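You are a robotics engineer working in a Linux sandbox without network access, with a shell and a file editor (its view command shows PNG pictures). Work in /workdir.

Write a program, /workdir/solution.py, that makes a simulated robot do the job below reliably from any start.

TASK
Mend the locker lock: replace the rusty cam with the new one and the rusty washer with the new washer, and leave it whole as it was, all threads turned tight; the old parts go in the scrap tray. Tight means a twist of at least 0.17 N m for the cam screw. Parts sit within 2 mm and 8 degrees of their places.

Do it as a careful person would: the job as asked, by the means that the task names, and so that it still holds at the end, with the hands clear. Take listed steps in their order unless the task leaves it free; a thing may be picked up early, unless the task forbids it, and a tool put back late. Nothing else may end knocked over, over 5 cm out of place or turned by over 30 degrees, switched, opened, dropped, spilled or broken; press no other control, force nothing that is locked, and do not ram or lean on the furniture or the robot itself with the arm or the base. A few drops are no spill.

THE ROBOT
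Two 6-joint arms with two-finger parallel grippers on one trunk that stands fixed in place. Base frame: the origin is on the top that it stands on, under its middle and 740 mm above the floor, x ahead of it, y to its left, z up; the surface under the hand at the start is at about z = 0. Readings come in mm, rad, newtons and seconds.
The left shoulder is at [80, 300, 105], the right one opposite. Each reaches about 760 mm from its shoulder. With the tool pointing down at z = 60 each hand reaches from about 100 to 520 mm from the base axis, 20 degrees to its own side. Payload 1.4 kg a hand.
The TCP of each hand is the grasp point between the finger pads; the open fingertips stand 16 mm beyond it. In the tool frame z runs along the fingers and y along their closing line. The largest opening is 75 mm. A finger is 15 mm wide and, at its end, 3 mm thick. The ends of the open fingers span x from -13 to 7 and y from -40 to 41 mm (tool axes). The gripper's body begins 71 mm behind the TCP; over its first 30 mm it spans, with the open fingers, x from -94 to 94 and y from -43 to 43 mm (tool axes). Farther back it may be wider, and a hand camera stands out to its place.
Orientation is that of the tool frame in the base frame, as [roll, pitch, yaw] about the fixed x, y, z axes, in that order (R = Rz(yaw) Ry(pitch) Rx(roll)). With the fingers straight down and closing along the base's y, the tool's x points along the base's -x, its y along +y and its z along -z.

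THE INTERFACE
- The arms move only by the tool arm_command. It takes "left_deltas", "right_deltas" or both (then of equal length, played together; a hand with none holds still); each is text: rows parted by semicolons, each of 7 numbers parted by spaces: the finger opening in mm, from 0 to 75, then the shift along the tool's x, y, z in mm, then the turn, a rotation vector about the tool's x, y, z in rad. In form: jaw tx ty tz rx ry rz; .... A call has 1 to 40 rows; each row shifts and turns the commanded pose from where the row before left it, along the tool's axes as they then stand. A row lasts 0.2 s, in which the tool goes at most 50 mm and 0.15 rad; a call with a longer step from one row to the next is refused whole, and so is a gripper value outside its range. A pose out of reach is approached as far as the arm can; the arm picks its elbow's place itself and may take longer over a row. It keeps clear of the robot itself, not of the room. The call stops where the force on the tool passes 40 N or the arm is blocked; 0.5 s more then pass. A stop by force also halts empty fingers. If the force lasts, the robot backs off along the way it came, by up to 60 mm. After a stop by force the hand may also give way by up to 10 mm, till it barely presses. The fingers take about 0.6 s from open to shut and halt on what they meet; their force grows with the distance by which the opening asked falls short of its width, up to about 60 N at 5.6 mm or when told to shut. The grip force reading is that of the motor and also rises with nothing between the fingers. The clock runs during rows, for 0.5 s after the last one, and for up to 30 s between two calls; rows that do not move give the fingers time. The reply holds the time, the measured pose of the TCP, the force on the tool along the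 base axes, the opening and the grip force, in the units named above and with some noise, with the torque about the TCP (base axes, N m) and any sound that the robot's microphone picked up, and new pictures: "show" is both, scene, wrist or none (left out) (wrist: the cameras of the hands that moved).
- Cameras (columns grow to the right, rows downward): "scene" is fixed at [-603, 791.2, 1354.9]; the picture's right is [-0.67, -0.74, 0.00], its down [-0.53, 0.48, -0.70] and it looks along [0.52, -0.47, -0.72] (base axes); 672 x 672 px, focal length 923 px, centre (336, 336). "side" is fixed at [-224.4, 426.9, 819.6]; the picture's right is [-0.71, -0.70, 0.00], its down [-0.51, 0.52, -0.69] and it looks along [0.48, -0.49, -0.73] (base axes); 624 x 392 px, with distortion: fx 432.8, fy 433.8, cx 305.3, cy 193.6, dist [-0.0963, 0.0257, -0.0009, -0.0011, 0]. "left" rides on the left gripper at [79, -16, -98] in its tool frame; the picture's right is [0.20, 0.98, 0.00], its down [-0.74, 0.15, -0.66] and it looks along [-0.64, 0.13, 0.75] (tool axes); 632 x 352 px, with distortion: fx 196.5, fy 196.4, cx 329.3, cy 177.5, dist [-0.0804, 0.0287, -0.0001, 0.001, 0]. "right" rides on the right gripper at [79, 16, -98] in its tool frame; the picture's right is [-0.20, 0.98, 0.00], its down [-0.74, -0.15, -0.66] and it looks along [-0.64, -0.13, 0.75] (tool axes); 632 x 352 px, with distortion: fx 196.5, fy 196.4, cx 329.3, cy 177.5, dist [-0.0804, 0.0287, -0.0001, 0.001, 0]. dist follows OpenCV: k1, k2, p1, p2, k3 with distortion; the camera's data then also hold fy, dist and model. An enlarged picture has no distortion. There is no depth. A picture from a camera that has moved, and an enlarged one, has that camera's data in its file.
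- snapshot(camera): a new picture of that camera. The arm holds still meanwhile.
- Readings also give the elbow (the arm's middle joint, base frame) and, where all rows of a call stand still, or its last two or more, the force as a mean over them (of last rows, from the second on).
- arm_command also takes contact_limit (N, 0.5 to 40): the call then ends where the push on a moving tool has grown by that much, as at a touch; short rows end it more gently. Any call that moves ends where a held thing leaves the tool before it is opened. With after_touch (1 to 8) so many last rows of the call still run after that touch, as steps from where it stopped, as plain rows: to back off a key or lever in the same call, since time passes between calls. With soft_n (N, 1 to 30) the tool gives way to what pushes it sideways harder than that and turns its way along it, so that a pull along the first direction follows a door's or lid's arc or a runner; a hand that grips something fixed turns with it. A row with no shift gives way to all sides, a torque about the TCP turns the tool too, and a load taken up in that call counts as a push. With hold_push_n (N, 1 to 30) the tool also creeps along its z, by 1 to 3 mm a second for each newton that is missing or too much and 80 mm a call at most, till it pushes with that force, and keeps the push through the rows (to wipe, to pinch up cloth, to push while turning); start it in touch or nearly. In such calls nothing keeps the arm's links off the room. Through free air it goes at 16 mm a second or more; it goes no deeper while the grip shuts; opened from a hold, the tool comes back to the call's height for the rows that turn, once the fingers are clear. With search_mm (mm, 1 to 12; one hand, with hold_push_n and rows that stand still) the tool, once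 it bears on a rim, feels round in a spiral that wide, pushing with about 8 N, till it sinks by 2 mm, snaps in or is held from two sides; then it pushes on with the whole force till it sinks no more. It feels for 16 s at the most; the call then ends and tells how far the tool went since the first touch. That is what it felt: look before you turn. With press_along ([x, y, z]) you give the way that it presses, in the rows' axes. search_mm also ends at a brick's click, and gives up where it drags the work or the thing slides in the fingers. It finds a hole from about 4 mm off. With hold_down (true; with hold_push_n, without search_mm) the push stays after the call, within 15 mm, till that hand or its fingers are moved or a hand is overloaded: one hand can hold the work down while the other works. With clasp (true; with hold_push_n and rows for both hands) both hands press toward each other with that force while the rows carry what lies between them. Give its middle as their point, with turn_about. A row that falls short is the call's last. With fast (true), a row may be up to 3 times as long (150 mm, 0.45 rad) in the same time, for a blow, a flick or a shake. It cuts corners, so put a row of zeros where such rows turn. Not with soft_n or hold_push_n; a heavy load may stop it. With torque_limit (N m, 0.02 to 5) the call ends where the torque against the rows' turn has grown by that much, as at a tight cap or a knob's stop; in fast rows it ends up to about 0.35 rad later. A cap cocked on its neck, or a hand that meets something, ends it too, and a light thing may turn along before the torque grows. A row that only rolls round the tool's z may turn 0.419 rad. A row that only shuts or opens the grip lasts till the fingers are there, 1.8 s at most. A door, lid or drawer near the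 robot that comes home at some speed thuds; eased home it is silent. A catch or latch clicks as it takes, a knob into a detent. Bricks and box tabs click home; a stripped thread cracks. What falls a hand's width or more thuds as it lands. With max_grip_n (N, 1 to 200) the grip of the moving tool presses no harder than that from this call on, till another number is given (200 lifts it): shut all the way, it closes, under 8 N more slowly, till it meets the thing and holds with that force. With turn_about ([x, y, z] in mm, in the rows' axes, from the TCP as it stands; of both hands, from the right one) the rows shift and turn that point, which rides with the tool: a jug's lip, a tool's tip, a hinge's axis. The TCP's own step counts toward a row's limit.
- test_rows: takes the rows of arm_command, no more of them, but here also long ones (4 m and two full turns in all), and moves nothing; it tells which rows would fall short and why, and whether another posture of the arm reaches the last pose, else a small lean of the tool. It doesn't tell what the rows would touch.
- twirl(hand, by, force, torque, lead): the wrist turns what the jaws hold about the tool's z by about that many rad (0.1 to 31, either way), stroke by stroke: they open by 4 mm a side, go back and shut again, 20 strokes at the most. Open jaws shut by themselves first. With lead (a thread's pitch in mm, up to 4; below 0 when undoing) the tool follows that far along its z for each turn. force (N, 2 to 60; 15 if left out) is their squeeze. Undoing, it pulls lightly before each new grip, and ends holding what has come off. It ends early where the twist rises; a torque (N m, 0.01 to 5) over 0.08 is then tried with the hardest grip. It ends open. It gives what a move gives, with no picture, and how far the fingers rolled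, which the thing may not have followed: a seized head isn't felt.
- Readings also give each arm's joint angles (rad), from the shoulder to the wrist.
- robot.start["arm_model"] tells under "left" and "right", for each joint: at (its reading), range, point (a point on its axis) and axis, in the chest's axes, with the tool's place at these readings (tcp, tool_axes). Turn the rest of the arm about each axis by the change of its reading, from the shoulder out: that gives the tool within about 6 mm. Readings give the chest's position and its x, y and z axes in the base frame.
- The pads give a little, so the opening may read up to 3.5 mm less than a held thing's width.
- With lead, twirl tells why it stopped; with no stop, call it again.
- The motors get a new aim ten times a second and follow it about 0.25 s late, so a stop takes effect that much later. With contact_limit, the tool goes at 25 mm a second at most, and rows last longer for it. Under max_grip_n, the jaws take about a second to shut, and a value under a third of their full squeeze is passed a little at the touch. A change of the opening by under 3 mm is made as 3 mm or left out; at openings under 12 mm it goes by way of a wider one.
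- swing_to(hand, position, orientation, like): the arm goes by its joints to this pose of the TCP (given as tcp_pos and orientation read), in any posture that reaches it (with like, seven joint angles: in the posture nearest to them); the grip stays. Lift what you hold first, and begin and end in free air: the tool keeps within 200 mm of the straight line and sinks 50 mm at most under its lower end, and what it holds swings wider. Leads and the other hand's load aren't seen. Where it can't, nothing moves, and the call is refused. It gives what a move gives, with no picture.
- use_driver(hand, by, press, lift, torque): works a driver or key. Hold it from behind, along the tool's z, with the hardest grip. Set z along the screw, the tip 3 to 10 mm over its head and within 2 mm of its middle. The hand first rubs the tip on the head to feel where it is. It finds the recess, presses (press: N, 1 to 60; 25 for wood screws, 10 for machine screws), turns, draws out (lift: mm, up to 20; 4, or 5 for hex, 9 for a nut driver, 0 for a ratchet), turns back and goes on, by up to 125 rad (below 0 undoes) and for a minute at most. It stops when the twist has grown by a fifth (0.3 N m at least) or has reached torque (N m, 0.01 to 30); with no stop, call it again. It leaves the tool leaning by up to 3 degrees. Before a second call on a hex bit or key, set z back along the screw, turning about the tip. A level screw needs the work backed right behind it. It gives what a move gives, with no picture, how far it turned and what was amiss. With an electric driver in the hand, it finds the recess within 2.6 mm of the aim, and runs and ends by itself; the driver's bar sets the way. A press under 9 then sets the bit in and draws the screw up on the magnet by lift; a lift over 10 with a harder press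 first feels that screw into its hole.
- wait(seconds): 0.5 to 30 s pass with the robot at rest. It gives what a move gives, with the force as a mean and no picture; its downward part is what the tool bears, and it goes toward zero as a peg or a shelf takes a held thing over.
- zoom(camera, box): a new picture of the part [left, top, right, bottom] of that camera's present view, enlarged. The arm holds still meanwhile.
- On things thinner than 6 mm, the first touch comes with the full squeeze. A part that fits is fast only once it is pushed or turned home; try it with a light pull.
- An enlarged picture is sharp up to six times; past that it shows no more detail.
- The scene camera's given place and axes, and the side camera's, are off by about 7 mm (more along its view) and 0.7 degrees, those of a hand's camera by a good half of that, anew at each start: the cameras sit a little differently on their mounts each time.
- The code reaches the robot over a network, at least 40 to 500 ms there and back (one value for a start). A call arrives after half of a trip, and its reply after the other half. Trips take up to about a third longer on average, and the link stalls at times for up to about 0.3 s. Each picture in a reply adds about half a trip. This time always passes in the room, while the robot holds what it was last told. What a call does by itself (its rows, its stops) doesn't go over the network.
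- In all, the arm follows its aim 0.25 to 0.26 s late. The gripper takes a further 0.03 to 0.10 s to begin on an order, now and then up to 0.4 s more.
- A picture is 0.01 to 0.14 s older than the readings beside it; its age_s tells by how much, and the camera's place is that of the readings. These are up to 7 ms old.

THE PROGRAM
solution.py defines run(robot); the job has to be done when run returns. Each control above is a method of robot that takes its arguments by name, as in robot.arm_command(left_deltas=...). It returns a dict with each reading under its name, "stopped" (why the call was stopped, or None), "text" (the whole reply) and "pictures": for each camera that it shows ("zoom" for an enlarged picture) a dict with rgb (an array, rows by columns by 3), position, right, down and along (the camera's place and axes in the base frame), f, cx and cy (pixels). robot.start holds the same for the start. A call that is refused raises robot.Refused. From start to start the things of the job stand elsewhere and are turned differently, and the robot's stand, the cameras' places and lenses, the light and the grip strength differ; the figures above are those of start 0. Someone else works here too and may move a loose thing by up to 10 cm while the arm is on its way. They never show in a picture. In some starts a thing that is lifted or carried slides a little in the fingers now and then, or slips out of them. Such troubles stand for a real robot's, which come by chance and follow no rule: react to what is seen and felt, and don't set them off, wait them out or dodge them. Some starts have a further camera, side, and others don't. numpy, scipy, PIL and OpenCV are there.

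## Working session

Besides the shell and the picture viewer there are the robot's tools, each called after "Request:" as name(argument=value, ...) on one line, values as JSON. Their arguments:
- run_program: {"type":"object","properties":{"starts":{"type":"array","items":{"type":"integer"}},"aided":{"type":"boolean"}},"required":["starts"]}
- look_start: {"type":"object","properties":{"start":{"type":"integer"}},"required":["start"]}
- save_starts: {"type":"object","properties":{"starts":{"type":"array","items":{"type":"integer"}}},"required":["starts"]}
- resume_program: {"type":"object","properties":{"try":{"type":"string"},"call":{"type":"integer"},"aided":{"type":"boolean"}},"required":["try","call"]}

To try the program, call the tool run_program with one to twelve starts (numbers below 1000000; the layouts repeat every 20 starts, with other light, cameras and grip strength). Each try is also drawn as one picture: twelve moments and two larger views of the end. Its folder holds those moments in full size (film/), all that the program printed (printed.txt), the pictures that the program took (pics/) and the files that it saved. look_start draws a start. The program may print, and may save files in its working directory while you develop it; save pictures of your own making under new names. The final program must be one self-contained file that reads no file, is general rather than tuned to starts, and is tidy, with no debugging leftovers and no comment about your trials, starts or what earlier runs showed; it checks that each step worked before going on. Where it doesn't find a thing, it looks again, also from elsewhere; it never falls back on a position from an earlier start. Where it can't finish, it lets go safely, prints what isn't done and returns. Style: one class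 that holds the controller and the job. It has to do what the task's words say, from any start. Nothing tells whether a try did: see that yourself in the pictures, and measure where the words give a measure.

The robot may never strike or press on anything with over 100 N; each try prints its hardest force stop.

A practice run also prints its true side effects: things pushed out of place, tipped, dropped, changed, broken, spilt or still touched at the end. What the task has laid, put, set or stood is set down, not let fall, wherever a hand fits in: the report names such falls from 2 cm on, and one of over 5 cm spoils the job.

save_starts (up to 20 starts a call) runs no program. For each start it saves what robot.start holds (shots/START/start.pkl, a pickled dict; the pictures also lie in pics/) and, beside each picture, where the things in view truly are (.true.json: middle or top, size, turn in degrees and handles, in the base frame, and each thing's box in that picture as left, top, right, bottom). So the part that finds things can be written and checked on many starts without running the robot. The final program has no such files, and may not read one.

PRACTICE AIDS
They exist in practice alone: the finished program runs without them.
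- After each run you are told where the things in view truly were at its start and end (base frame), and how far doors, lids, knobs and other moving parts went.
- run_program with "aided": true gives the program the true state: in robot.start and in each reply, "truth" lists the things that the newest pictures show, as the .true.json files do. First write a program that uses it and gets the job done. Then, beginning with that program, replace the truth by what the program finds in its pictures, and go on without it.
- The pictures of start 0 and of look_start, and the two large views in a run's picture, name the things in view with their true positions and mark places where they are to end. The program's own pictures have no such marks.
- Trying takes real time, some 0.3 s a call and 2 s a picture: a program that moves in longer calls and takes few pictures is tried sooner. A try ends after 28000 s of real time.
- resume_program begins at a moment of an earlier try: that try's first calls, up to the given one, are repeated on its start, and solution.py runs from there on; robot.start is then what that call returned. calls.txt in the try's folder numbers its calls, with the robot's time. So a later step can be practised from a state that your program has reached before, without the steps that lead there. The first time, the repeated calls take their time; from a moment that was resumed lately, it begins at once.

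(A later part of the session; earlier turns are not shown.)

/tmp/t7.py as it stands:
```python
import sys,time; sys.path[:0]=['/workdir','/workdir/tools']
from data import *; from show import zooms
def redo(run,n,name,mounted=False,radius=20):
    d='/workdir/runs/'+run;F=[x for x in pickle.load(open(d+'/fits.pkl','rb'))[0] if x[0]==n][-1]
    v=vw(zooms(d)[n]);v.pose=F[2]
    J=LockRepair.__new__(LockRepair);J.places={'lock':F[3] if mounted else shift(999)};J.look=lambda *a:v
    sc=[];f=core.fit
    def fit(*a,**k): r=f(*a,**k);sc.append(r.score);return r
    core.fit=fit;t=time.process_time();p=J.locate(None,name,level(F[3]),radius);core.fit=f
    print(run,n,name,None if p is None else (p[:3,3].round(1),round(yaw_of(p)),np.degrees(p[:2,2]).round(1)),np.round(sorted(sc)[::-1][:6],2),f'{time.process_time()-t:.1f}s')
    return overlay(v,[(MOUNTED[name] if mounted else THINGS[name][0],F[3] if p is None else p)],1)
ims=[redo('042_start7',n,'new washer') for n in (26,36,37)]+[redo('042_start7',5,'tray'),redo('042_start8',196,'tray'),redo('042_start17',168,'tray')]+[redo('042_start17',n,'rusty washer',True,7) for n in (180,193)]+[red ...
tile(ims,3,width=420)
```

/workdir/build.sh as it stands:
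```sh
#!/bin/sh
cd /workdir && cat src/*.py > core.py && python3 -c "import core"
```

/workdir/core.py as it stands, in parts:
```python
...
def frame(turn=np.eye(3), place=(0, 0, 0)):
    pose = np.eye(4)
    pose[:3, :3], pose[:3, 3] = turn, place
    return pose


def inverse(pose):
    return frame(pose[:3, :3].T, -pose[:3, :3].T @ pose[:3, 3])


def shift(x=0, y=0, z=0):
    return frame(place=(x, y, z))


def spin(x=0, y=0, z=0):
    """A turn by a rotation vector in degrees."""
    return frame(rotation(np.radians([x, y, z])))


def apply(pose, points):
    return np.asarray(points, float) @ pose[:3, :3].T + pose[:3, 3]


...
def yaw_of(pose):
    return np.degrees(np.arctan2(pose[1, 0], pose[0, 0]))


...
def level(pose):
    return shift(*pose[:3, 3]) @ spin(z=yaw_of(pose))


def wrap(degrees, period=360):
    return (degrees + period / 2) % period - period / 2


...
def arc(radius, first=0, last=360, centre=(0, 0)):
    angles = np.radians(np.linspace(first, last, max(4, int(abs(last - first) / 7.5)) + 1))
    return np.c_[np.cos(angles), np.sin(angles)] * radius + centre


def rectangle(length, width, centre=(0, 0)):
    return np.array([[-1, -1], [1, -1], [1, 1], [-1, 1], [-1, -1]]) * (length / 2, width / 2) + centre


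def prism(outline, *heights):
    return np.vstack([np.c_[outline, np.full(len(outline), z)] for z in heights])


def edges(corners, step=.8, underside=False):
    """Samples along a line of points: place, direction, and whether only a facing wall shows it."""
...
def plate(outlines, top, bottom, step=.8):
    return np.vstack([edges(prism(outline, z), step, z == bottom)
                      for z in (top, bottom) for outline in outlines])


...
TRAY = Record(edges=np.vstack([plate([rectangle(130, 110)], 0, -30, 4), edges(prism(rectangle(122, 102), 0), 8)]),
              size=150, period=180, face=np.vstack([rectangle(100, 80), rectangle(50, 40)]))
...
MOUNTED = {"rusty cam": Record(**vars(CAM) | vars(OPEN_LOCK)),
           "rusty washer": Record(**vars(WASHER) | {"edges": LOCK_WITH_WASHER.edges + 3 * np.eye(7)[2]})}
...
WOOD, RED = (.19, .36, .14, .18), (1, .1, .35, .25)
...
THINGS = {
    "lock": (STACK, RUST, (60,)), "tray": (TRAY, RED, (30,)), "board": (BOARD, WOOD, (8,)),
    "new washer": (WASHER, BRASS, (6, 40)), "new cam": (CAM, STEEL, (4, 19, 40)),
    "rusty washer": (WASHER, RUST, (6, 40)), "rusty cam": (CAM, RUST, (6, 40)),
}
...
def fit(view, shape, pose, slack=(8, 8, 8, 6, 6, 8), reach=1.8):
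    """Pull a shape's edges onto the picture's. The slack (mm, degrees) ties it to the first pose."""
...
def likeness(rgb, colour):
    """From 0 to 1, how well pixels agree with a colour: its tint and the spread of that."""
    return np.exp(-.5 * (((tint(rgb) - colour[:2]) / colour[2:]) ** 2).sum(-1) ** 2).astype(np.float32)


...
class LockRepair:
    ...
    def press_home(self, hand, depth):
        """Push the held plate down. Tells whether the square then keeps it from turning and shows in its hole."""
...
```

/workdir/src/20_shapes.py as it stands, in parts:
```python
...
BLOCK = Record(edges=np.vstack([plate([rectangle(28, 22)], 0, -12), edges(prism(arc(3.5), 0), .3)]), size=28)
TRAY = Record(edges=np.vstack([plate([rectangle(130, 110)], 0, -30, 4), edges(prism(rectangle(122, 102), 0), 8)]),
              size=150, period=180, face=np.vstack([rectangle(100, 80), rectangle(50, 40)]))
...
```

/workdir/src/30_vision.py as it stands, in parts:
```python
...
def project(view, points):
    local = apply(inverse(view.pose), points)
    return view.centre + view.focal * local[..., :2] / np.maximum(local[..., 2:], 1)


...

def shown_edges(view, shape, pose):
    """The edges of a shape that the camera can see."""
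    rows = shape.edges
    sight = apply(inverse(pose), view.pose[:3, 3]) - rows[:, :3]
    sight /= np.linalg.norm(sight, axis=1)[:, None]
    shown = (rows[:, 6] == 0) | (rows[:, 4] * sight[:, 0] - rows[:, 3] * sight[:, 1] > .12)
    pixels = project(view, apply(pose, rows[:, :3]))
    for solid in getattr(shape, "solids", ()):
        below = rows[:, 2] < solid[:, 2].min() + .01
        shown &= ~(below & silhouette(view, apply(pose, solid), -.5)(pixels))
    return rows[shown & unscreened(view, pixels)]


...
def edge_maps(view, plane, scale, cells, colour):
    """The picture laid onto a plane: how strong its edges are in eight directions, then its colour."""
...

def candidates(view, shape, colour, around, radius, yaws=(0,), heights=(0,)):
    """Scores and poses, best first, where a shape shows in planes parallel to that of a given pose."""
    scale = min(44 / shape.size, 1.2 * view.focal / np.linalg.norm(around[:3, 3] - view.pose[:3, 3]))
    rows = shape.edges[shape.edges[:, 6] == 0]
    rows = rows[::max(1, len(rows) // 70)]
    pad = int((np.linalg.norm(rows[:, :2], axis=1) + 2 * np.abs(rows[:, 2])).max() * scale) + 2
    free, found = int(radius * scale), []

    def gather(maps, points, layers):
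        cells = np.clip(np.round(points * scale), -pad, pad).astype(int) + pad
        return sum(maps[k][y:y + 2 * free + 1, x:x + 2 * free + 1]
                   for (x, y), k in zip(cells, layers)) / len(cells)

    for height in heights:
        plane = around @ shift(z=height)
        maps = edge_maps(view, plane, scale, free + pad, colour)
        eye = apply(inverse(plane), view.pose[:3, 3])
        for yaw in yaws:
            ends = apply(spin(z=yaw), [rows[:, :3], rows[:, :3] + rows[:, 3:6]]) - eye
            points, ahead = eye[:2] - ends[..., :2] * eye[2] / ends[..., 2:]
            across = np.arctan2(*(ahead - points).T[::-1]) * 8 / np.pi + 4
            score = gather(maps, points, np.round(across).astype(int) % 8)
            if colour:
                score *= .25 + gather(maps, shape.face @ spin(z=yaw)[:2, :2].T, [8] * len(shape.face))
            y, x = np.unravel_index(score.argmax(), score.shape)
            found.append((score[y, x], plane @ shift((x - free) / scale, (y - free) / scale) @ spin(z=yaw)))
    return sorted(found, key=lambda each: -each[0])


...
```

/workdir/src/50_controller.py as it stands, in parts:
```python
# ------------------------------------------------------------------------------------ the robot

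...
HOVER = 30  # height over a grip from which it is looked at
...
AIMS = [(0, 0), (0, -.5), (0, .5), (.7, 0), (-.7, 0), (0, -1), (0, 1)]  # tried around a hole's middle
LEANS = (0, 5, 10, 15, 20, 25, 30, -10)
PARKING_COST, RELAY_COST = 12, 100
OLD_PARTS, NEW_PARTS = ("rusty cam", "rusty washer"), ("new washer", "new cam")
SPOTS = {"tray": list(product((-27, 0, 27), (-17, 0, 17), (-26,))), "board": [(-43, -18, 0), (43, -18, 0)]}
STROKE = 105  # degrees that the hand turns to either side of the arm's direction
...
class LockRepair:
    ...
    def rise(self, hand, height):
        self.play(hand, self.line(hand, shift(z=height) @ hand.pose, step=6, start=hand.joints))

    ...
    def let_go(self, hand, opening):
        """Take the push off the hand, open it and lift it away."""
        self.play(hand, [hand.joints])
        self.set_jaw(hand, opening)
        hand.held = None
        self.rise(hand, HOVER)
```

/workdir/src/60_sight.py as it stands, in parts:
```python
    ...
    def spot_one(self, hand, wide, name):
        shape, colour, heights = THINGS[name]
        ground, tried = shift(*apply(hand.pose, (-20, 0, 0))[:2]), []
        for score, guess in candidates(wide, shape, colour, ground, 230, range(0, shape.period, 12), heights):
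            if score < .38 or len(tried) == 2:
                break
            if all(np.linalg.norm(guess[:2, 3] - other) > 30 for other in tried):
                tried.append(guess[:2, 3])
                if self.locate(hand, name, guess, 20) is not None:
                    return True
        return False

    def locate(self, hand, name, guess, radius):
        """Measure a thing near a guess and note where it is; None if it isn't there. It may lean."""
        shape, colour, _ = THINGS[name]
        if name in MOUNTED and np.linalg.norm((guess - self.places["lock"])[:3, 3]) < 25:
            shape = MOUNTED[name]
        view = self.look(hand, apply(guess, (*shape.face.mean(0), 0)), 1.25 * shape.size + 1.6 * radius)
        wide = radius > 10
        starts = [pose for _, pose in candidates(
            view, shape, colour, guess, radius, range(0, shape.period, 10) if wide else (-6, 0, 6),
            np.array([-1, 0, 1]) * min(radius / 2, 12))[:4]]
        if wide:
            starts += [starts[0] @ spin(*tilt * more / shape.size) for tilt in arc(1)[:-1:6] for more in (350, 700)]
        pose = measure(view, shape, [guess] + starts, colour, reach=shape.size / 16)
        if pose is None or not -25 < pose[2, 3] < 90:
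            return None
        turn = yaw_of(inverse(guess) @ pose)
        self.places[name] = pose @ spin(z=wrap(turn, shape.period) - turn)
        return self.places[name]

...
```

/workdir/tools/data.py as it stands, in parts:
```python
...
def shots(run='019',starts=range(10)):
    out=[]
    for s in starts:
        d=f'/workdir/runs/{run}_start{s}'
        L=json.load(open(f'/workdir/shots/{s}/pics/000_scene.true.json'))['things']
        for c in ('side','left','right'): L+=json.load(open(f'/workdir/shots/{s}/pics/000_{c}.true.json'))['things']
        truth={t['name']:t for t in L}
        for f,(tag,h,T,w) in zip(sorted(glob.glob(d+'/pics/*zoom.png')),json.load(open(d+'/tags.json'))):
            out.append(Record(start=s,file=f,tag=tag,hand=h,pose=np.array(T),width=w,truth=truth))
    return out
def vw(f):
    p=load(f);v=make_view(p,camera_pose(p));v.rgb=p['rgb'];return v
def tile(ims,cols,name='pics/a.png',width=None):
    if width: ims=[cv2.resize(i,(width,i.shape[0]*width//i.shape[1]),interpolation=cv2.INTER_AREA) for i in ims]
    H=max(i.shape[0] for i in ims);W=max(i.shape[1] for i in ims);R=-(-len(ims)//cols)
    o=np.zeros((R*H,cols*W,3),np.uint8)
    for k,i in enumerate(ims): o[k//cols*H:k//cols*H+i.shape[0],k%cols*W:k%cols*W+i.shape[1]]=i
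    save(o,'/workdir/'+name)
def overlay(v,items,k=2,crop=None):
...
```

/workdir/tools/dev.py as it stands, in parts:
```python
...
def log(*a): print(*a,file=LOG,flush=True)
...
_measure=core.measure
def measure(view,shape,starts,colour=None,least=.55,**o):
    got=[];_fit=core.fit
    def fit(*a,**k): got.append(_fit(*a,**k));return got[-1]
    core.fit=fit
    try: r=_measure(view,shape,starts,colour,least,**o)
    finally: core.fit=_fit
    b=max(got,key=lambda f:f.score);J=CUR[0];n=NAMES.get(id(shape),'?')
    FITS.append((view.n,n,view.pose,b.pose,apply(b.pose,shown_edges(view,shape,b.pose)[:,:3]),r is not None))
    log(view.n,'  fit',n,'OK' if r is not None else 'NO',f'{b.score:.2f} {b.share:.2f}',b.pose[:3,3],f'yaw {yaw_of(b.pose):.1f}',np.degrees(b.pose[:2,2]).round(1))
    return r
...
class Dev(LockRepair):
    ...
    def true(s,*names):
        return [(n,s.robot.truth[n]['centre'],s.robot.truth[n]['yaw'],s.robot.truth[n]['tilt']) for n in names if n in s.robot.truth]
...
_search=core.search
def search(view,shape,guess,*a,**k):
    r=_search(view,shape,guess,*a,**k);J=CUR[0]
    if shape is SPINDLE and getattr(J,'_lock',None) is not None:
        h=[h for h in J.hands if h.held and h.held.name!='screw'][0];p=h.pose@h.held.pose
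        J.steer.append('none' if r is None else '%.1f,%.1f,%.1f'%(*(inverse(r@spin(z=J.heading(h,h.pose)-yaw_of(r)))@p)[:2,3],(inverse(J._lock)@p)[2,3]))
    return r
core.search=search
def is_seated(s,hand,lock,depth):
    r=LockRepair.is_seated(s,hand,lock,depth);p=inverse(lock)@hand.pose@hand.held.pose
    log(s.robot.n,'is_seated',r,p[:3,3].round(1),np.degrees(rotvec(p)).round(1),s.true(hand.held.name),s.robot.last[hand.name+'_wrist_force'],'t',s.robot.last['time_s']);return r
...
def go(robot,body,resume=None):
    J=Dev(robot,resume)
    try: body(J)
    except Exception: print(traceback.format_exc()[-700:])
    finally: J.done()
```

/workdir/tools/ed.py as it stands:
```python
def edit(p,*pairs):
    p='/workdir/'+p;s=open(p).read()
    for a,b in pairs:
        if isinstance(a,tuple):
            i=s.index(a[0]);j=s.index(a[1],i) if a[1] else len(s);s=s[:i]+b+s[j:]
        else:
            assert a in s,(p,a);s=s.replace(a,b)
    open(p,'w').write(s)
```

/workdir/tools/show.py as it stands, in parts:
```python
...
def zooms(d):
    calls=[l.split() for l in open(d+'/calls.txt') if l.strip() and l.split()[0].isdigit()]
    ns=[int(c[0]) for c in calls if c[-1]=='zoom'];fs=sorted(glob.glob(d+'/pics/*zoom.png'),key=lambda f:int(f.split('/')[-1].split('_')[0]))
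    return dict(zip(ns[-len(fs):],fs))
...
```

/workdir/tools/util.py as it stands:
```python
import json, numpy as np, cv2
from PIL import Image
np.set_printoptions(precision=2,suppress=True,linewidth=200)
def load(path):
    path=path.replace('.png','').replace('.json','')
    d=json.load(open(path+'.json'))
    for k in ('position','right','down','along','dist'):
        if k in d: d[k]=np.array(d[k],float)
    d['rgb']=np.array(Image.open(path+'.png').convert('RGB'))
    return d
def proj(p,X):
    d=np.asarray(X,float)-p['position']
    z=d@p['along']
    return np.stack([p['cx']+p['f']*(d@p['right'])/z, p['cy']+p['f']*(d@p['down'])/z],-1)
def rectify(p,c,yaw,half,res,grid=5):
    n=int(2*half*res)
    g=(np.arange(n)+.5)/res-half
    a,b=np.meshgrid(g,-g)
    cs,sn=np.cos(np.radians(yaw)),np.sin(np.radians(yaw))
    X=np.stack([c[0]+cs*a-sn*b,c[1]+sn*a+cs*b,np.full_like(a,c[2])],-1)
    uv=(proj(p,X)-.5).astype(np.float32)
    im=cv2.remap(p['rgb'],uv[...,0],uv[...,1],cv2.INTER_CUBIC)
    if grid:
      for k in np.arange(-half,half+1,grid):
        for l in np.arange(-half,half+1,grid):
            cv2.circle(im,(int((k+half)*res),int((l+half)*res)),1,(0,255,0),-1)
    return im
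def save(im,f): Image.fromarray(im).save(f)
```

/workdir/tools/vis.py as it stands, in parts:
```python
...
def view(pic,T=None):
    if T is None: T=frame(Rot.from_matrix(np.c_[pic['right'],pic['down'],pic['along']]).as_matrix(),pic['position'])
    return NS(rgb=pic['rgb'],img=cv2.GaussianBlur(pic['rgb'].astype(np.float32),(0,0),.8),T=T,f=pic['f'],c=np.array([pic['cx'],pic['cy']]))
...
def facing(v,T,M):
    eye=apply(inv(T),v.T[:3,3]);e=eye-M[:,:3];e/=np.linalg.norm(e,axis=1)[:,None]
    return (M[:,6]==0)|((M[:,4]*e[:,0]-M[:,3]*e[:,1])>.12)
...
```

View /workdir/pics/a.png

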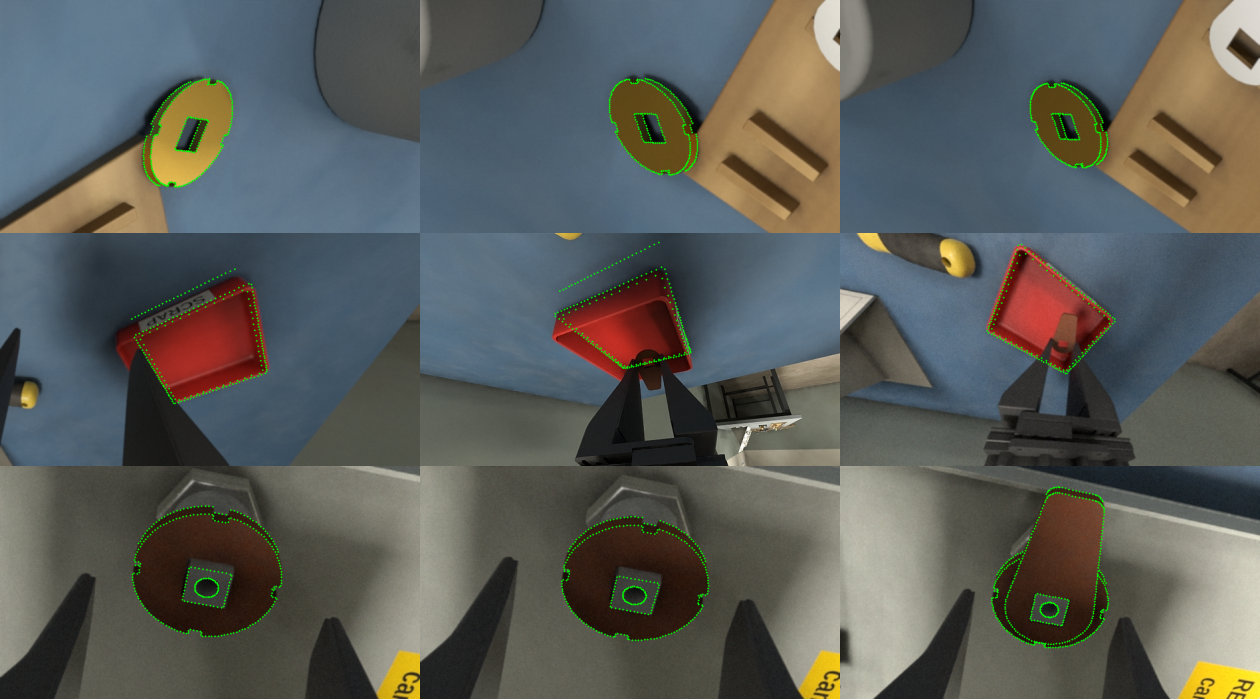

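```bash
cd /workdir && python3 - <<'E'
import sys;sys.path.insert(0,'tools')
from ed import edit
edit('src/90_job.py',("                self.rise(hand, HOVER)\n",""))
edit('tools/dev.py',(("def is_seated(","_pg="),'''def press_home(s,hand,depth):
    ys=[];_play=s.play
    def play(*a,**k): _play(*a,**k);ys.append(round(yaw_of(hand.pose),1))
    s.play=play
    try: r=LockRepair.press_home(s,hand,depth)
    finally: del s.play
    log(s.robot.n,'press_home',r,ys,s.true(hand.held.name),s.robot.last[hand.name+'_wrist_force'],'t',s.robot.last['time_s']);return r
Dev.press_home=press_home
'''))
edit('src/30_vision.py',
 (("def candidates(","def measure("),'''def candidates(view, shape, colour, around, radius, yaws=(0,), heights=(0,), tilts=((0, 0),)):
    """Scores and poses, best first, where a shape shows in planes near that of a given pose."""
    scale = min(44 / shape.size, 1.2 * view.focal / np.linalg.norm(around[:3, 3] - view.pose[:3, 3]))
    rows = shape.edges[(shape.edges[:, 6] == 0) | (radius < 100)]
    rows = rows[::max(1, len(rows) // 100)]
    pad = int((np.linalg.norm(rows[:, :2], axis=1) + 2 * np.abs(rows[:, 2])).max() * scale) + 2
    free, found = int(radius * scale), []

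    def gather(maps, points, layers):
        cells = np.clip(np.round(points * scale), -pad, pad).astype(int) + pad
        return sum(maps[k][y:y + 2 * free + 1, x:x + 2 * free + 1]
                   for (x, y), k in zip(cells, layers)) / len(cells)

    for height, tilt in product(heights, tilts):
        plane = around @ shift(z=height) @ spin(*tilt)
        maps = edge_maps(view, plane, scale, free + pad, colour)
        eye = apply(inverse(plane), view.pose[:3, 3])
        for yaw in yaws:
            shown = rows[facing(rows, apply(spin(z=-yaw), eye))]
            ends = apply(spin(z=yaw), [shown[:, :3], shown[:, :3] + shown[:, 3:6]]) - eye
            points, ahead = eye[:2] - ends[..., :2] * eye[2] / ends[..., 2:]
            across = np.arctan2(*(ahead - points).T[::-1]) * 8 / np.pi + 4
            score = gather(maps, points, np.round(across).astype(int) % 8)
            if colour:
                score *= .25 + gather(maps, shape.face @ spin(z=yaw)[:2, :2].T, [8] * len(shape.face))
            y, x = np.unravel_index(score.argmax(), score.shape)
            found.append((score[y, x], plane @ shift((x - free) / scale, (y - free) / scale) @ spin(z=yaw)))
    return sorted(found, key=lambda each: -each[0])


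'''),
 (("def shown_edges(","    pixels = project(view, apply(pose, rows"),'''def facing(rows, eye):
    """Which edges aren't hidden beneath their own wall from an eye in the shape's frame."""
    sight = eye - rows[:, :3]
    sight /= np.linalg.norm(sight, axis=1)[:, None]
    return (rows[:, 6] == 0) | (rows[:, 4] * sight[:, 0] - rows[:, 3] * sight[:, 1] > .12)


def shown_edges(view, shape, pose):
    """The edges of a shape that the camera can see."""
    rows = shape.edges
    shown = facing(rows, apply(inverse(pose), view.pose[:3, 3]))
'''),
 (("def search(","# ------"),'''def search(view, shape, guess, radius, colour=None, yaws=(-6, 0, 6), heights=(-5, 0, 5), tilts=((0, 0),),
           **options):
    """The pose of a shape within a radius of a guess, or None."""
    starts = [pose for _, pose in candidates(view, shape, colour, guess, radius, yaws, heights, tilts)[:5]]
    return measure(view, shape, [guess] + starts, colour, reach=shape.size / 18, **options)


'''))
edit('src/60_sight.py',
 (("        wide = radius > 10","        if pose is None or not"),'''        yaws = range(0, shape.period, 10) if radius > 10 else (-6, 0, 6)
        pose = search(view, shape, guess, radius, colour, yaws, np.array([-1, 0, 1]) * min(radius / 2, 12))
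        if pose is None and radius > 10 and shape.size < 50:
            pose = search(view, shape, level(guess), radius, colour, yaws, (-8, 4), LEANING)
'''),
 ("self.locate(hand, name, guess, 20) is not None","self.locate(hand, name, guess, 14 + shape.size / 5) is not None"))
edit('src/50_controller.py',("LEANS = (","LEANING = [(0, 0), *arc(15)[:-1:8], *arc(28)[:-1:4]]  # tilts at which a loose plate is looked for\nLEANS = ("))
E
./build.sh; sed -i "s/^ims=\[redo('042_start7',n,'new washer') for n in (26,36,37)\]+\[redo('042_start7',5,'tray'),redo('042_start8',196,'tray'),redo('042_start17',168,'tray')\].*/ims=[redo('042_start7',n,'new washer') for n in (26,36,37)]+[redo('042_start7',5,'tray',radius=44),redo('042_start8',196,'tray',radius=40),redo('042_start17',168,'tray',radius=40)]/" /tmp/t7.py; python3 /tmp/t7.py
```

```text
042_start7 26 new washer (array([ 89.7, -22.3,   6. ]), 129, array([-17.1,   2.1])) [0.93 0.93 0.51 0.4  0.39 0.38] 0.4s
042_start7 36 new washer (array([102.6, -29.5,   4.9]), 133, array([-18. ,   0.8])) [0.89 0.85 0.44 0.44 0.41 0.4 ] 0.4s
042_start7 37 new washer (array([102.7, -29.6,   5. ]), 133, array([-18. ,   0.8])) [0.87 0.42 0.41 0.41 0.4  0.39] 0.4s
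042_start7 5 tray (array([300.3, 323.4,  17.6]), 33, array([3.5, 0.9])) [0.55 0.55 0.55 0.55 0.55 0.55] 0.5s
042_start8 196 tray (array([355.3, 221.8,   8.3]), -106, array([ 2.2, -2.3])) [0.56 0.43 0.42 0.42 0.42 0.42] 0.4s
042_start17 168 tray (array([413.4, 318. ,  27. ]), 73, array([-3.8, -1.5])) [0.67 0.66 0.66 0.64 0.64 0.64] 0.3sTraceback (most recent call last):
  File "<stdin>", line 13, in <module>
  File "/workdir/tools/ed.py", line 5, in edit
    i=s.index(a[0]);j=s.index(a[1],i) if a[1] else len(s);s=s[:i]+b+s[j:]
                      ~~~~~~~^^^^^^^^
ValueError: substring not found
```

View /workdir/pics/a.png

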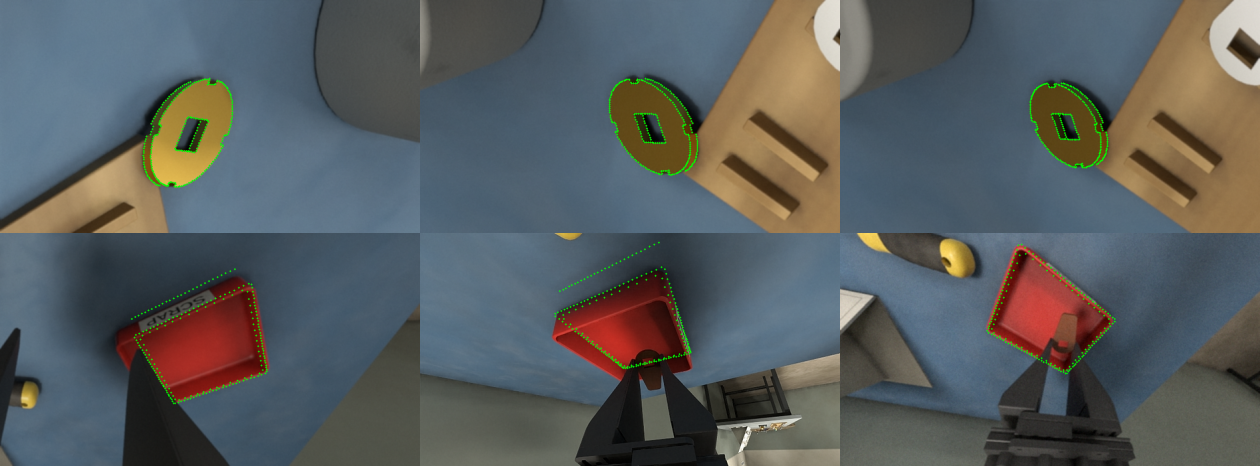

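```bash
cd /workdir && python3 - <<'E'
import sys;sys.path.insert(0,'tools')
from ed import edit
edit('src/30_vision.py',
 (("def candidates(","def measure("),'''def candidates(view, shape, colour, around, radius, yaws=(0,), heights=(0,), tilts=((0, 0),)):
    """Scores and poses, best first, where a shape shows in planes near that of a given pose."""
    scale = min(44 / shape.size, 1.2 * view.focal / np.linalg.norm(around[:3, 3] - view.pose[:3, 3]))
    rows = shape.edges[(shape.edges[:, 6] == 0) | (radius < 100)]
    rows = rows[::max(1, len(rows) // 100)]
    pad = int((np.linalg.norm(rows[:, :2], axis=1) + 2 * np.abs(rows[:, 2])).max() * scale) + 2
    free, found = int(radius * scale), []

    def gather(maps, points, layers):
        cells = np.clip(np.round(points * scale), -pad, pad).astype(int) + pad
        return sum(maps[k][y:y + 2 * free + 1, x:x + 2 * free + 1]
                   for (x, y), k in zip(cells, layers)) / len(cells)

    for height, tilt in product(heights, tilts):
        plane = around @ shift(z=height) @ spin(*tilt)
        maps = edge_maps(view, plane, scale, free + pad, colour)
        eye = apply(inverse(plane), view.pose[:3, 3])
        for yaw in yaws:
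            shown = rows[facing(rows, apply(spin(z=-yaw), eye))]
            ends = apply(spin(z=yaw), [shown[:, :3], shown[:, :3] + shown[:, 3:6]]) - eye
            points, ahead = eye[:2] - ends[..., :2] * eye[2] / ends[..., 2:]
            across = np.arctan2(*(ahead - points).T[::-1]) * 8 / np.pi + 4
            score = gather(maps, points, np.round(across).astype(int) % 8)
            if colour:
                score *= .25 + gather(maps, shape.face @ spin(z=yaw)[:2, :2].T, [8] * len(shape.face))
            y, x = np.unravel_index(score.argmax(), score.shape)
            found.append((score[y, x], plane @ shift((x - free) / scale, (y - free) / scale) @ spin(z=yaw)))
    return sorted(found, key=lambda each: -each[0])


'''),
 (("def shown_edges(","    pixels = project(view, apply(pose, rows"),'''def facing(rows, eye):
    """Which edges aren't hidden beneath their own wall from an eye in the shape's frame."""
    sight = eye - rows[:, :3]
    sight /= np.linalg.norm(sight, axis=1)[:, None]
    return (rows[:, 6] == 0) | (rows[:, 4] * sight[:, 0] - rows[:, 3] * sight[:, 1] > .12)


def shown_edges(view, shape, pose):
    """The edges of a shape that the camera can see."""
    rows = shape.edges
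    shown = facing(rows, apply(inverse(pose), view.pose[:3, 3]))
'''),
 (("def search(",None),'''def search(view, shape, guess, radius, colour=None, yaws=(-6, 0, 6), heights=(-5, 0, 5), tilts=((0, 0),),
           **options):
    """The pose of a shape within a radius of a guess, or None."""
    starts = [pose for _, pose in candidates(view, shape, colour, guess, radius, yaws, heights, tilts)[:5]]
    return measure(view, shape, [guess] + starts, colour, reach=shape.size / 18, **options)


'''))
edit('src/60_sight.py',
 (("        wide = radius > 10","        if pose is None or not"),'''        yaws = range(0, shape.period, 10) if radius > 10 else (-6, 0, 6)
        pose = search(view, shape, guess, radius, colour, yaws, np.array([-1, 0, 1]) * min(radius / 2, 12))
        if pose is None and radius > 10 and len(heights) > 1:
            pose = search(view, shape, level(guess), radius, colour, yaws, (-8, 4), LEANING)
'''),
 ('''        shape, colour, _ = THINGS[name]
        if name in MOUNTED''','''        shape, colour, heights = THINGS[name]
        if len(heights) == 1:
            guess = shift(z=heights[0] - guess[2, 3]) @ level(guess)
        if name in MOUNTED'''),
 ("self.locate(hand, name, guess, 20) is not None","self.locate(hand, name, guess, 14 + shape.size / 5) is not None"))
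edit('src/50_controller.py',("LEANS = (","LEANING = [(0, 0), *arc(15)[:-1:8], *arc(28)[:-1:4]]  # tilts at which a loose plate is looked for\nLEANS = ("))
E
./build.sh; python3 /tmp/t7.py; ls /tmp/*.py
```

```text
042_start7 26 new washer (array([ 89.7, -22.3,   6. ]), 129, array([-17.1,   2.1])) [0.93 0.93 0.93 0.66 0.66 0.38] 0.6s
042_start7 36 new washer (array([102.6, -29.5,   4.9]), 133, array([-18. ,   0.8])) [0.89 0.89 0.89 0.62 0.41 0.39] 0.6s
042_start7 37 new washer (array([102.7, -29.6,   4.9]), 133, array([-18. ,   0.8])) [0.87 0.62 0.41 0.41 0.41 0.4 ] 0.6s
042_start7 5 tray (array([300.3, 323.4,  17.6]), 33, array([3.5, 0.9])) [0.55 0.53 0.49 0.39 0.39 0.37] 0.1s
042_start8 196 tray (array([369. , 222.5,  13.8]), -19, array([0.1, 1.3])) [0.59 0.46 0.41 0.41 0.41 0.27] 0.1s
042_start17 168 tray (array([411.3, 316.9,  29.7]), 72, array([-2.6, -1. ])) [0.64 0.64 0.61 0.54 0.49 0.44] 0.1s
/tmp/m.py
/tmp/n.py
/tmp/plan.py
/tmp/t.py
/tmp/t1.py
/tmp/t2.py
/tmp/t7.py
```

View /workdir/pics/a.png

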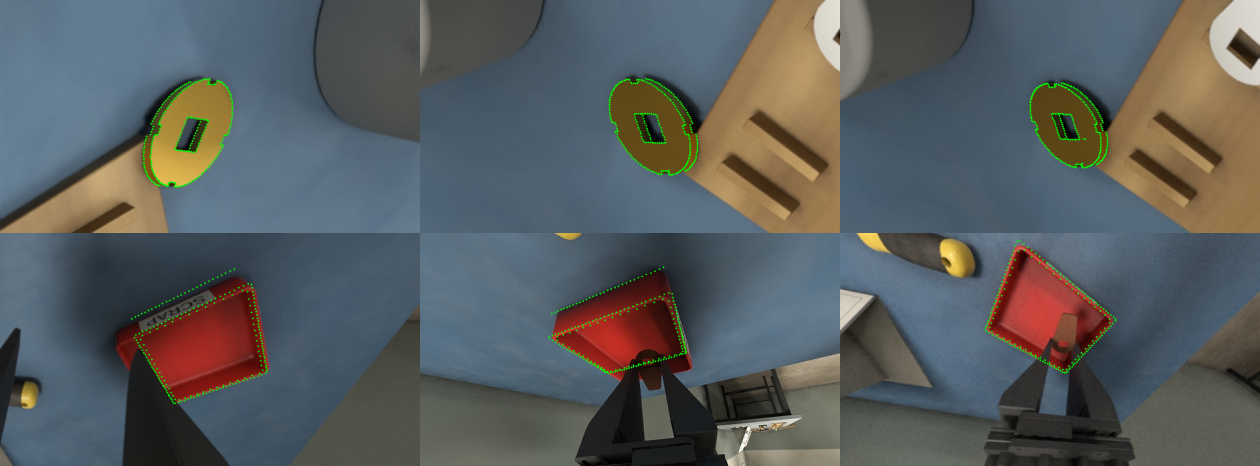

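```bash
cd /workdir && cat > /tmp/t8.py <<'E'
import sys,time; sys.path[:0]=['/workdir','/workdir/tools']
from data import *; from show import zooms
ims=[]
for run,n,T in (('042_start7',5,shift(304,294,30)@spin(z=-64)),('042_start8',196,shift(359,221,30)@spin(z=-103))):
    d='/workdir/runs/'+run;F=[x for x in pickle.load(open(d+'/fits.pkl','rb'))[0] if x[0]==n][-1]
    v=vw(zooms(d)[n]);v.pose=F[2]
    best=max((fit(v,TRAY,T@shift(x,y),reach=8) for x in (-16,-8,0,8,16) for y in (-16,-8,0,8,16)),key=lambda f:f.score)
    print(best.score,best.pose[:3,3],yaw_of(best.pose),np.degrees(best.pose[:2,2]))
    print([(round(float(s),2),p[:3,3].round(),round(yaw_of(p))) for s,p in candidates(v,TRAY,RED,T,40,range(0,180,10),(-12,0,12))[:10]])
    ims.append(overlay(v,[(TRAY,best.pose)],1))
tile(ims,2)
E
python3 /tmp/t8.py; grep -o '"name": "red scrap tray"[^}]*' shots/*/pics/000_scene.true.json | cut -c1-140 | head -5
```

```text
0.514880827608845 [301.   315.18  20.49] -59.475779766560905 [-5.03 -1.34]
[(0.85, array([300., 326.,  18.]), 36), (0.8, array([290., 314.,  30.]), 36), (0.8, array([298., 322.,  18.]), 26), (0.77, array([280., 305.,  42.]), 36), (0.75, array([297., 317.,  18.]), -54), (0.74, array([289., 317.,  30.]), 26), (0.71, array([290., 306.,  30.]), -54), (0.7, array([287., 297.,  18.]), -64), (0.69, array([287., 297.,  42.]), -64), (0.68, array([295., 305.,  30.]), -64)]
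0.6062221911844098 [356.89 223.12  33.99] -106.70340609780926 [ 1.67 -1.64]
[(0.78, array([353., 208.,  30.]), -103), (0.73, array([365., 216.,  18.]), -13), (0.73, array([363., 224.,  18.]), -103), (0.7, array([352., 205.,  30.]), 67), (0.7, array([365., 216.,  18.]), -23), (0.68, array([361., 228.,  18.]), 67), (0.67, array([361., 214.,  18.]), -3), (0.65, array([367., 212.,  18.]), -93), (0.65, array([344., 203.,  42.]), 67), (0.62, array([353., 212.,  30.]), -93)]
shots/0/pics/000_scene.true.json:"name": "red scrap tray", "centre": [270.0, 260.0, 15.0], "size": [130.0, 110.0, 30.0], "yaw": -98.0, "tilt
shots/1/pics/000_scene.true.json:"name": "red scrap tray", "centre": [379.0, 275.0, 15.0], "size": [130.0, 110.0, 30.0], "yaw": -86.0, "tilt
shots/10/pics/000_scene.true.json:"name": "red scrap tray", "centre": [313.0, 335.0, 15.0], "size": [130.0, 110.0, 30.0], "yaw": -60.0, "til
shots/11/pics/000_scene.true.json:"name": "red scrap tray", "centre": [361.0, 274.0, 15.0], "size": [130.0, 110.0, 30.0], "yaw": -126.0, "ti
shots/12/pics/000_scene.true.json:"name": "red scrap tray", "centre": [268.0, 262.0, 15.0], "size": [130.0, 110.0, 30.0], "yaw": -93.0, "til
```

View /workdir/pics/a.png

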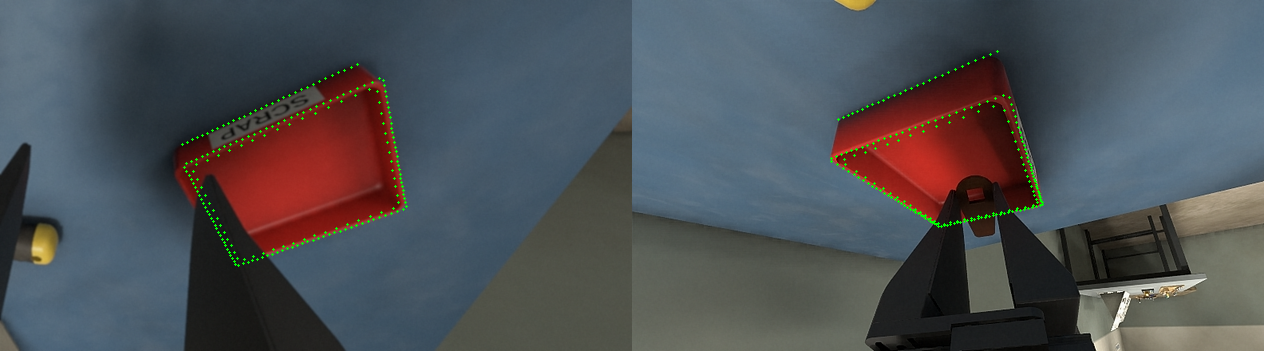

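```bash
cd /workdir && cat > /tmp/t8.py <<'E'
import sys,time; sys.path[:0]=['/workdir','/workdir/tools']
from data import *; from show import zooms
V=[]
for s in (0,5,7,8,13,17):
    d=f'/workdir/runs/042_start{s}';Z=zooms(d)
    t=[t for t in json.load(open(f'/workdir/shots/{s}/pics/000_scene.true.json'))['things'] if t['name']=='red scrap tray'][0]
    for F in {x[0]:x for x in pickle.load(open(d+'/fits.pkl','rb'))[0] if x[1]=='TRAY'}.values():
        if s==8 and F[0]>200: continue
        v=vw(Z[F[0]]);v.pose=F[2];V.append((s,F[0],v,t))
pickle.dump(V,open('/tmp/trays.pkl','wb'))
out=rectangle(130,110)
sil=np.vstack([edges(prism(out,0),4,-1),edges(prism(out,-30),4,1)])
def facing(rows,eye):
    sight = eye - rows[:, :3];sight /= np.linalg.norm(sight, axis=1)[:, None]
    return (rows[:, 6] == 0) | (rows[:,6]*(rows[:, 4] * sight[:, 0] - rows[:, 3] * sight[:, 1]-.12) > 0)
core.facing=facing
for s,n,v,t in V:
    g=shift(t['centre'][0]+12,t['centre'][1]-15,30);o=f'{s:2d} {n:3d}'
    for E,sl,mask in ((plate([out],0,-30,4),(20,20,.01,.01,.01,9),0),(sil,(20,20,.01,.01,.01,9),0),(sil,(20,20,.3,.1,.1,9),1),(sil,(20,20,8,6,6,9),1)):
        S=Record(**vars(TRAY)|{'edges':E});w=v
        if mask: w=Record(**vars(v));w.image=cv2.GaussianBlur(np.where(likeness(v.image,RED)[...,None]>.3,np.float32([160,50,45]),np.float32([60,60,60])),(0,0),1)
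        st=[p for _,p in candidates(w,S,RED,g,40,range(0,180,10),(0,))[:5]]
        b=max((fit(w,S,p,slack=sl,reach=8) for p in st),key=lambda f:f.score)
        o+=' | %.2f %4.0f %4.0f %3.0f %4.0f'%(b.score,*(b.pose[:3,3]-(*t['centre'][:2],30)),wrap(yaw_of(b.pose)-t['yaw'],180))
    print(o)
E
python3 /tmp/t8.py
```

```text
 0   5 | 0.54  -10   12  -0   -2 | 0.53   -2   11  -0   -1 | 0.37   -8   11   0   -2 | 0.70    2   14  -8   -0
 5   5 | 0.64  -11   -1  -0   -2 | 0.75  -11   -1  -0   -2 | 0.43   -5   -3  -0   -1 | 0.70    2   -5  -8   -0
 5 200 | 0.46   -8   17   0  -85 | 0.44   -7   20   0  -86 | 0.45  -13   35  -0    4 | 0.53  -12   34   1    5
 7   5 | 0.62   -7   14   0    6 | 0.59   -6   15  -0    6 | 0.48   -6   14  -0    6 | 0.58   -5   14   0    7
 8   5 | 0.48    0    7   0   -3 | 0.50   -0    6  -0   -3 | 0.37  -14   -3  -0   88 | 0.59    4    3  -1   -1
 8 196 | 0.64    1    4   0   -6 | 0.60    1    4   0   -5 | 0.63   -0    6   0   -3 | 0.73   -1    5   2   -3
13   5 | 0.72    2   -6   0   -1 | 0.80    2   -7   0   -1 | 0.72    3   -8  -0   -1 | 0.84    2   -9  -2   -1
13 261 | 0.58    1   -9  -0    0 | 0.58    1   -9  -0    0 | 0.45    1   -9   0    0 | 0.72    0   -9   1    1
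13 269 | 0.64   -2  -11  -0    0 | 0.64   -2  -11  -0    0 | 0.54   -3  -11  -0    0 | 0.79   -2  -11   2    1
13 295 | 0.72    3   -8  -0    1 | 0.72    3   -8  -0    1 | 0.46    4   -8  -0    0 | 0.79    4   -8  -2    0
13 303 | 0.65   -9  -10  -0    1 | 0.65   -9  -10  -0    1 | 0.57   -7   -9  -0    1 | 0.66   -1   -7  -4    1
17  25 | 0.51    1   -7   0    2 | 0.58    6    7   0    2 | 0.40    4    9  -0    6 | 0.58   21   11 -12    5
17 168 | 0.72    3    4  -0    2 | 0.72    3    4  -0    2 | 0.63    2    4  -0    2 | 0.76    7    2  -4    1
17 176 | 0.80    3    6  -0    3 | 0.80    3    6  -0    3 | 0.74    3    7  -0    3 | 0.90    3    6  -3    3
17 229 | 0.69    1    4   0    3 | 0.69    1    4   0    3 | 0.66    2    5   0    3 | 0.72    2    4  -1    3
17 237 | 0.60    3    6  -0    1 | 0.60    3    6  -0    1 | 0.74    2    5   0    3 | 0.81    2    5  -1    3
```

```bash
cd /workdir && python3 - <<'E'
import sys;sys.path.insert(0,'tools')
from ed import edit
edit('src/20_shapes.py',
 (("TRAY = Record(","BOARD = "),'''TRAY = Record(edges=plate([rectangle(130, 110)], 0, -30, 4), size=150, period=180,
              face=np.vstack([rectangle(100, 80), rectangle(50, 40)]))
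'''))
edit('src/60_sight.py',
 ('''        pose = search(view, shape, guess, radius, colour, yaws, np.array([-1, 0, 1]) * min(radius / 2, 12))
''','''        if shape is TRAY:  # its faint rim is told from its foot only by keeping it on the table
            pose = search(view, shape, guess, radius, colour, yaws, (0,), least=.42, slack=(20, 20, .01, .01, .01, 9))
        else:
            pose = search(view, shape, guess, radius, colour, yaws, np.array([-1, 0, 1]) * min(radius / 2, 12))
'''))
edit('src/50_controller.py',("product((-27, 0, 27), (-17, 0, 17), (-26,))","product((-24, 0, 24), (-14, 0, 14), (-26,))"))
E
./build.sh; cat > /tmp/t9.py <<'E'
import sys,time; sys.path[:0]=['/workdir','/workdir/tools']
from data import *
# wide-view detection on the survey pictures of run 019, against the truth
from collections import Counter
tot=Counter()
for S in shots():
    if 'wide' not in str(S.tag) and not str(S.tag).startswith('v'): tot[str(S.tag)[:6]]+=1
print(tot)
E
python3 /tmp/t9.py
cat > solution.py <<'E'
import sys; sys.path.insert(0,'/workdir/tools')
from dev import *
def run(robot): go(robot,lambda J:J.run())
E
```

```text
Counter({'survey': 60, 'finger': 20, 'new wa': 20, 'new ca': 20, 'spares': 10, 'red sc': 10, 'rusty ': 10})
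```

Request:
run_program(starts=[27,33,26,20], aided=true)

```text
start 27: the program ran to its end; ended at 966 s after 525 calls; force stops 0; side effects: none; picture: runs/046_start27/film.png
truly, at the start (base frame, mm): new washer middle [89.0, -18.0, 6.0], turned 128.0 degrees; new cam middle [141.0, 71.0, 18.0], turned -99.0 degrees; cam screw middle [300.0, -90.0, 57.0], turned -90.0 degrees; rusty cam middle [300.0, -79.0, 58.0], turned -90.0 degrees; rusty washer middle [300.0, -90.0, 55.0], turned -90.0 degrees; scrap tray top [304.0, 294.0, 4.0], turned -64.0 degrees; red scrap tray middle [304.0, 294.0, 15.0], turned -64.0 degrees; leaflet middle [575.0, -173.0, 133.0], turned -84.0 degrees; cross screwdriver middle [349.0, 16.0, 15.0], turned -98.0 degrees; spares board middle [160.0, 33.0, 10.0], turned -99.0 degrees
truly, at the end (base frame, mm): new washer middle [89.0, -18.0, 6.0], turned 128.0 degrees; new cam middle [141.0, 71.0, 18.0], turned -99.0 degrees; cam screw middle [192.0, 27.0, 18.0], turned -16.0 degrees; rusty cam middle [321.0, 315.0, 6.0], turned 1.0 degrees; rusty washer middle [297.0, 310.0, 8.0], turned -3.0 degrees; scrap tray top [320.0, 305.0, 4.0], turned -65.0 degrees; red scrap tray middle [320.0, 305.0, 15.0], turned -65.0 degrees; leaflet middle [575.0, -173.0, 133.0], turned -84.0 degrees; cross screwdriver middle [349.0, 16.0, 15.0], turned -98.0 degrees; spares board middle [160.0, 33.0, 10.0], turned -99.0 degrees
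Stopped, as the new washer can't be picked up. Not done: fit the new washer; fit the new cam; put the screw back and tighten it; check the lock.

start 33: the program ran to its end; ended at 747 s after 455 calls; force stops 1, the hardest at 45 N; side effects: none; picture: runs/046_start33/film.png
truly, at the start (base frame, mm): new washer middle [170.0, -255.0, 2.0], turned 65.0 degrees; new cam middle [184.0, -113.0, 18.0], turned -127.0 degrees; cam screw middle [300.0, -190.0, 57.0], turned -90.0 degrees; rusty cam middle [300.0, -179.0, 58.0], turned -90.0 degrees; rusty washer middle [300.0, -190.0, 55.0], turned -90.0 degrees; scrap tray top [174.0, 87.0, 4.0], turned -71.0 degrees; leaflet middle [569.0, -174.0, 133.0], turned -89.0 degrees; spares board middle [183.0, -156.0, 10.0], turned -127.0 degrees; cross screwdriver middle [323.0, -44.0, 15.0], turned -86.0 degrees; red scrap tray middle [174.0, 87.0, 15.0], turned -71.0 degrees
truly, at the end (base frame, mm): new washer middle [171.0, -266.0, 2.0], turned 65.0 degrees; new cam middle [238.0, -132.0, 16.0], turned -133.0 degrees; rusty cam middle [184.0, 73.0, 6.0], turned -118.0 degrees; rusty washer middle [160.0, 106.0, 6.0], turned -17.0 degrees; scrap tray top [171.0, 88.0, 4.0], turned -71.0 degrees; red scrap tray middle [171.0, 88.0, 15.0], turned -71.0 degrees; spares board middle [213.0, -169.0, 10.0], turned -150.0 degrees; cross screwdriver middle [372.0, -68.0, 16.0], turned -108.0 degrees
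Stopped, as not found: new washer. Not done: fit the new washer; fit the new cam; put the screw back and tighten it; check the lock.

start 26: the program ran to its end; ended at 924 s after 450 calls; force stops 0; side effects: none; picture: runs/046_start26/film.png
truly, at the start (base frame, mm): new washer middle [198.0, -160.0, 8.0], turned -116.0 degrees; new cam middle [133.0, -71.0, 18.0], turned -60.0 degrees; cam screw middle [300.0, -190.0, 57.0], turned -90.0 degrees; rusty cam middle [300.0, -179.0, 58.0], turned -90.0 degrees; rusty washer middle [300.0, -190.0, 55.0], turned -90.0 degrees; scrap tray top [216.0, 159.0, 4.0], turned -103.0 degrees; leaflet middle [567.0, -186.0, 133.0], turned -89.0 degrees; red scrap tray middle [216.0, 159.0, 15.0], turned -103.0 degrees; cross screwdriver middle [320.0, -43.0, 15.0], turned -69.0 degrees; spares board middle [172.0, -89.0, 10.0], turned -60.0 degrees
truly, at the end (base frame, mm): new washer middle [300.0, -190.0, 55.0], turned 180.0 degrees; new cam middle [301.0, -179.0, 58.0], turned -93.0 degrees; cam screw middle [300.0, -190.0, 57.0], turned 50.0 degrees; rusty cam middle [215.0, 150.0, 6.0], turned -111.0 degrees; rusty washer middle [219.0, 186.0, 7.0], turned -21.0 degrees; scrap tray top [213.0, 160.0, 4.0], turned -104.0 degrees; leaflet middle [567.0, -186.0, 133.0], turned -89.0 degrees; red scrap tray middle [213.0, 160.0, 15.0], turned -104.0 degrees; cross screwdriver middle [320.0, -43.0, 15.0], turned -69.0 degrees; spares board middle [170.0, -85.0, 10.0], turned -62.0 degrees
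Done: the lock is mended and the old parts are in the tray.

start 20: the program ran to its end; ended at 746 s after 457 calls; force stops 1, the hardest at 56 N; side effects: none; picture: runs/046_start20/film.png
truly, at the start (base frame, mm): new washer middle [183.0, 151.0, 2.0], turned -78.0 degrees; new cam middle [188.0, 63.0, 18.0], turned -114.0 degrees; cam screw middle [300.0, -90.0, 57.0], turned -90.0 degrees; rusty cam middle [300.0, -79.0, 58.0], turned -90.0 degrees; rusty washer middle [300.0, -90.0, 55.0], turned -90.0 degrees; scrap tray top [270.0, 260.0, 4.0], turned -98.0 degrees; red scrap tray middle [270.0, 260.0, 15.0], turned -98.0 degrees; leaflet middle [602.0, -145.0, 133.0], turned -87.0 degrees; cross screwdriver middle [338.0, 6.0, 15.0], turned -78.0 degrees; spares board middle [197.0, 21.0, 10.0], turned -114.0 degrees
truly, at the end (base frame, mm): new washer middle [183.0, 150.0, 2.0], turned -79.0 degrees; new cam middle [179.0, -34.0, 10.0], turned -128.0 degrees; cam screw middle [101.0, -47.0, 9.0], turned -168.0 degrees; rusty cam middle [187.0, -29.0, 17.0], turned -154.0 degrees; rusty washer middle [300.0, -90.0, 55.0], turned -90.0 degrees; scrap tray top [270.0, 260.0, 4.0], turned -98.0 degrees; spares board middle [163.0, -45.0, 10.0], turned -110.0 degrees; red scrap tray middle [270.0, 260.0, 15.0], turned -98.0 degrees; cross screwdriver middle [338.0, 6.0, 15.0], turned -78.0 degrees
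Stopped, as not found: tray. Not done: scrap the rusty cam; scrap the rusty washer; fit the new washer; fit the new cam; put the screw back and tighten it; check the lock.
```

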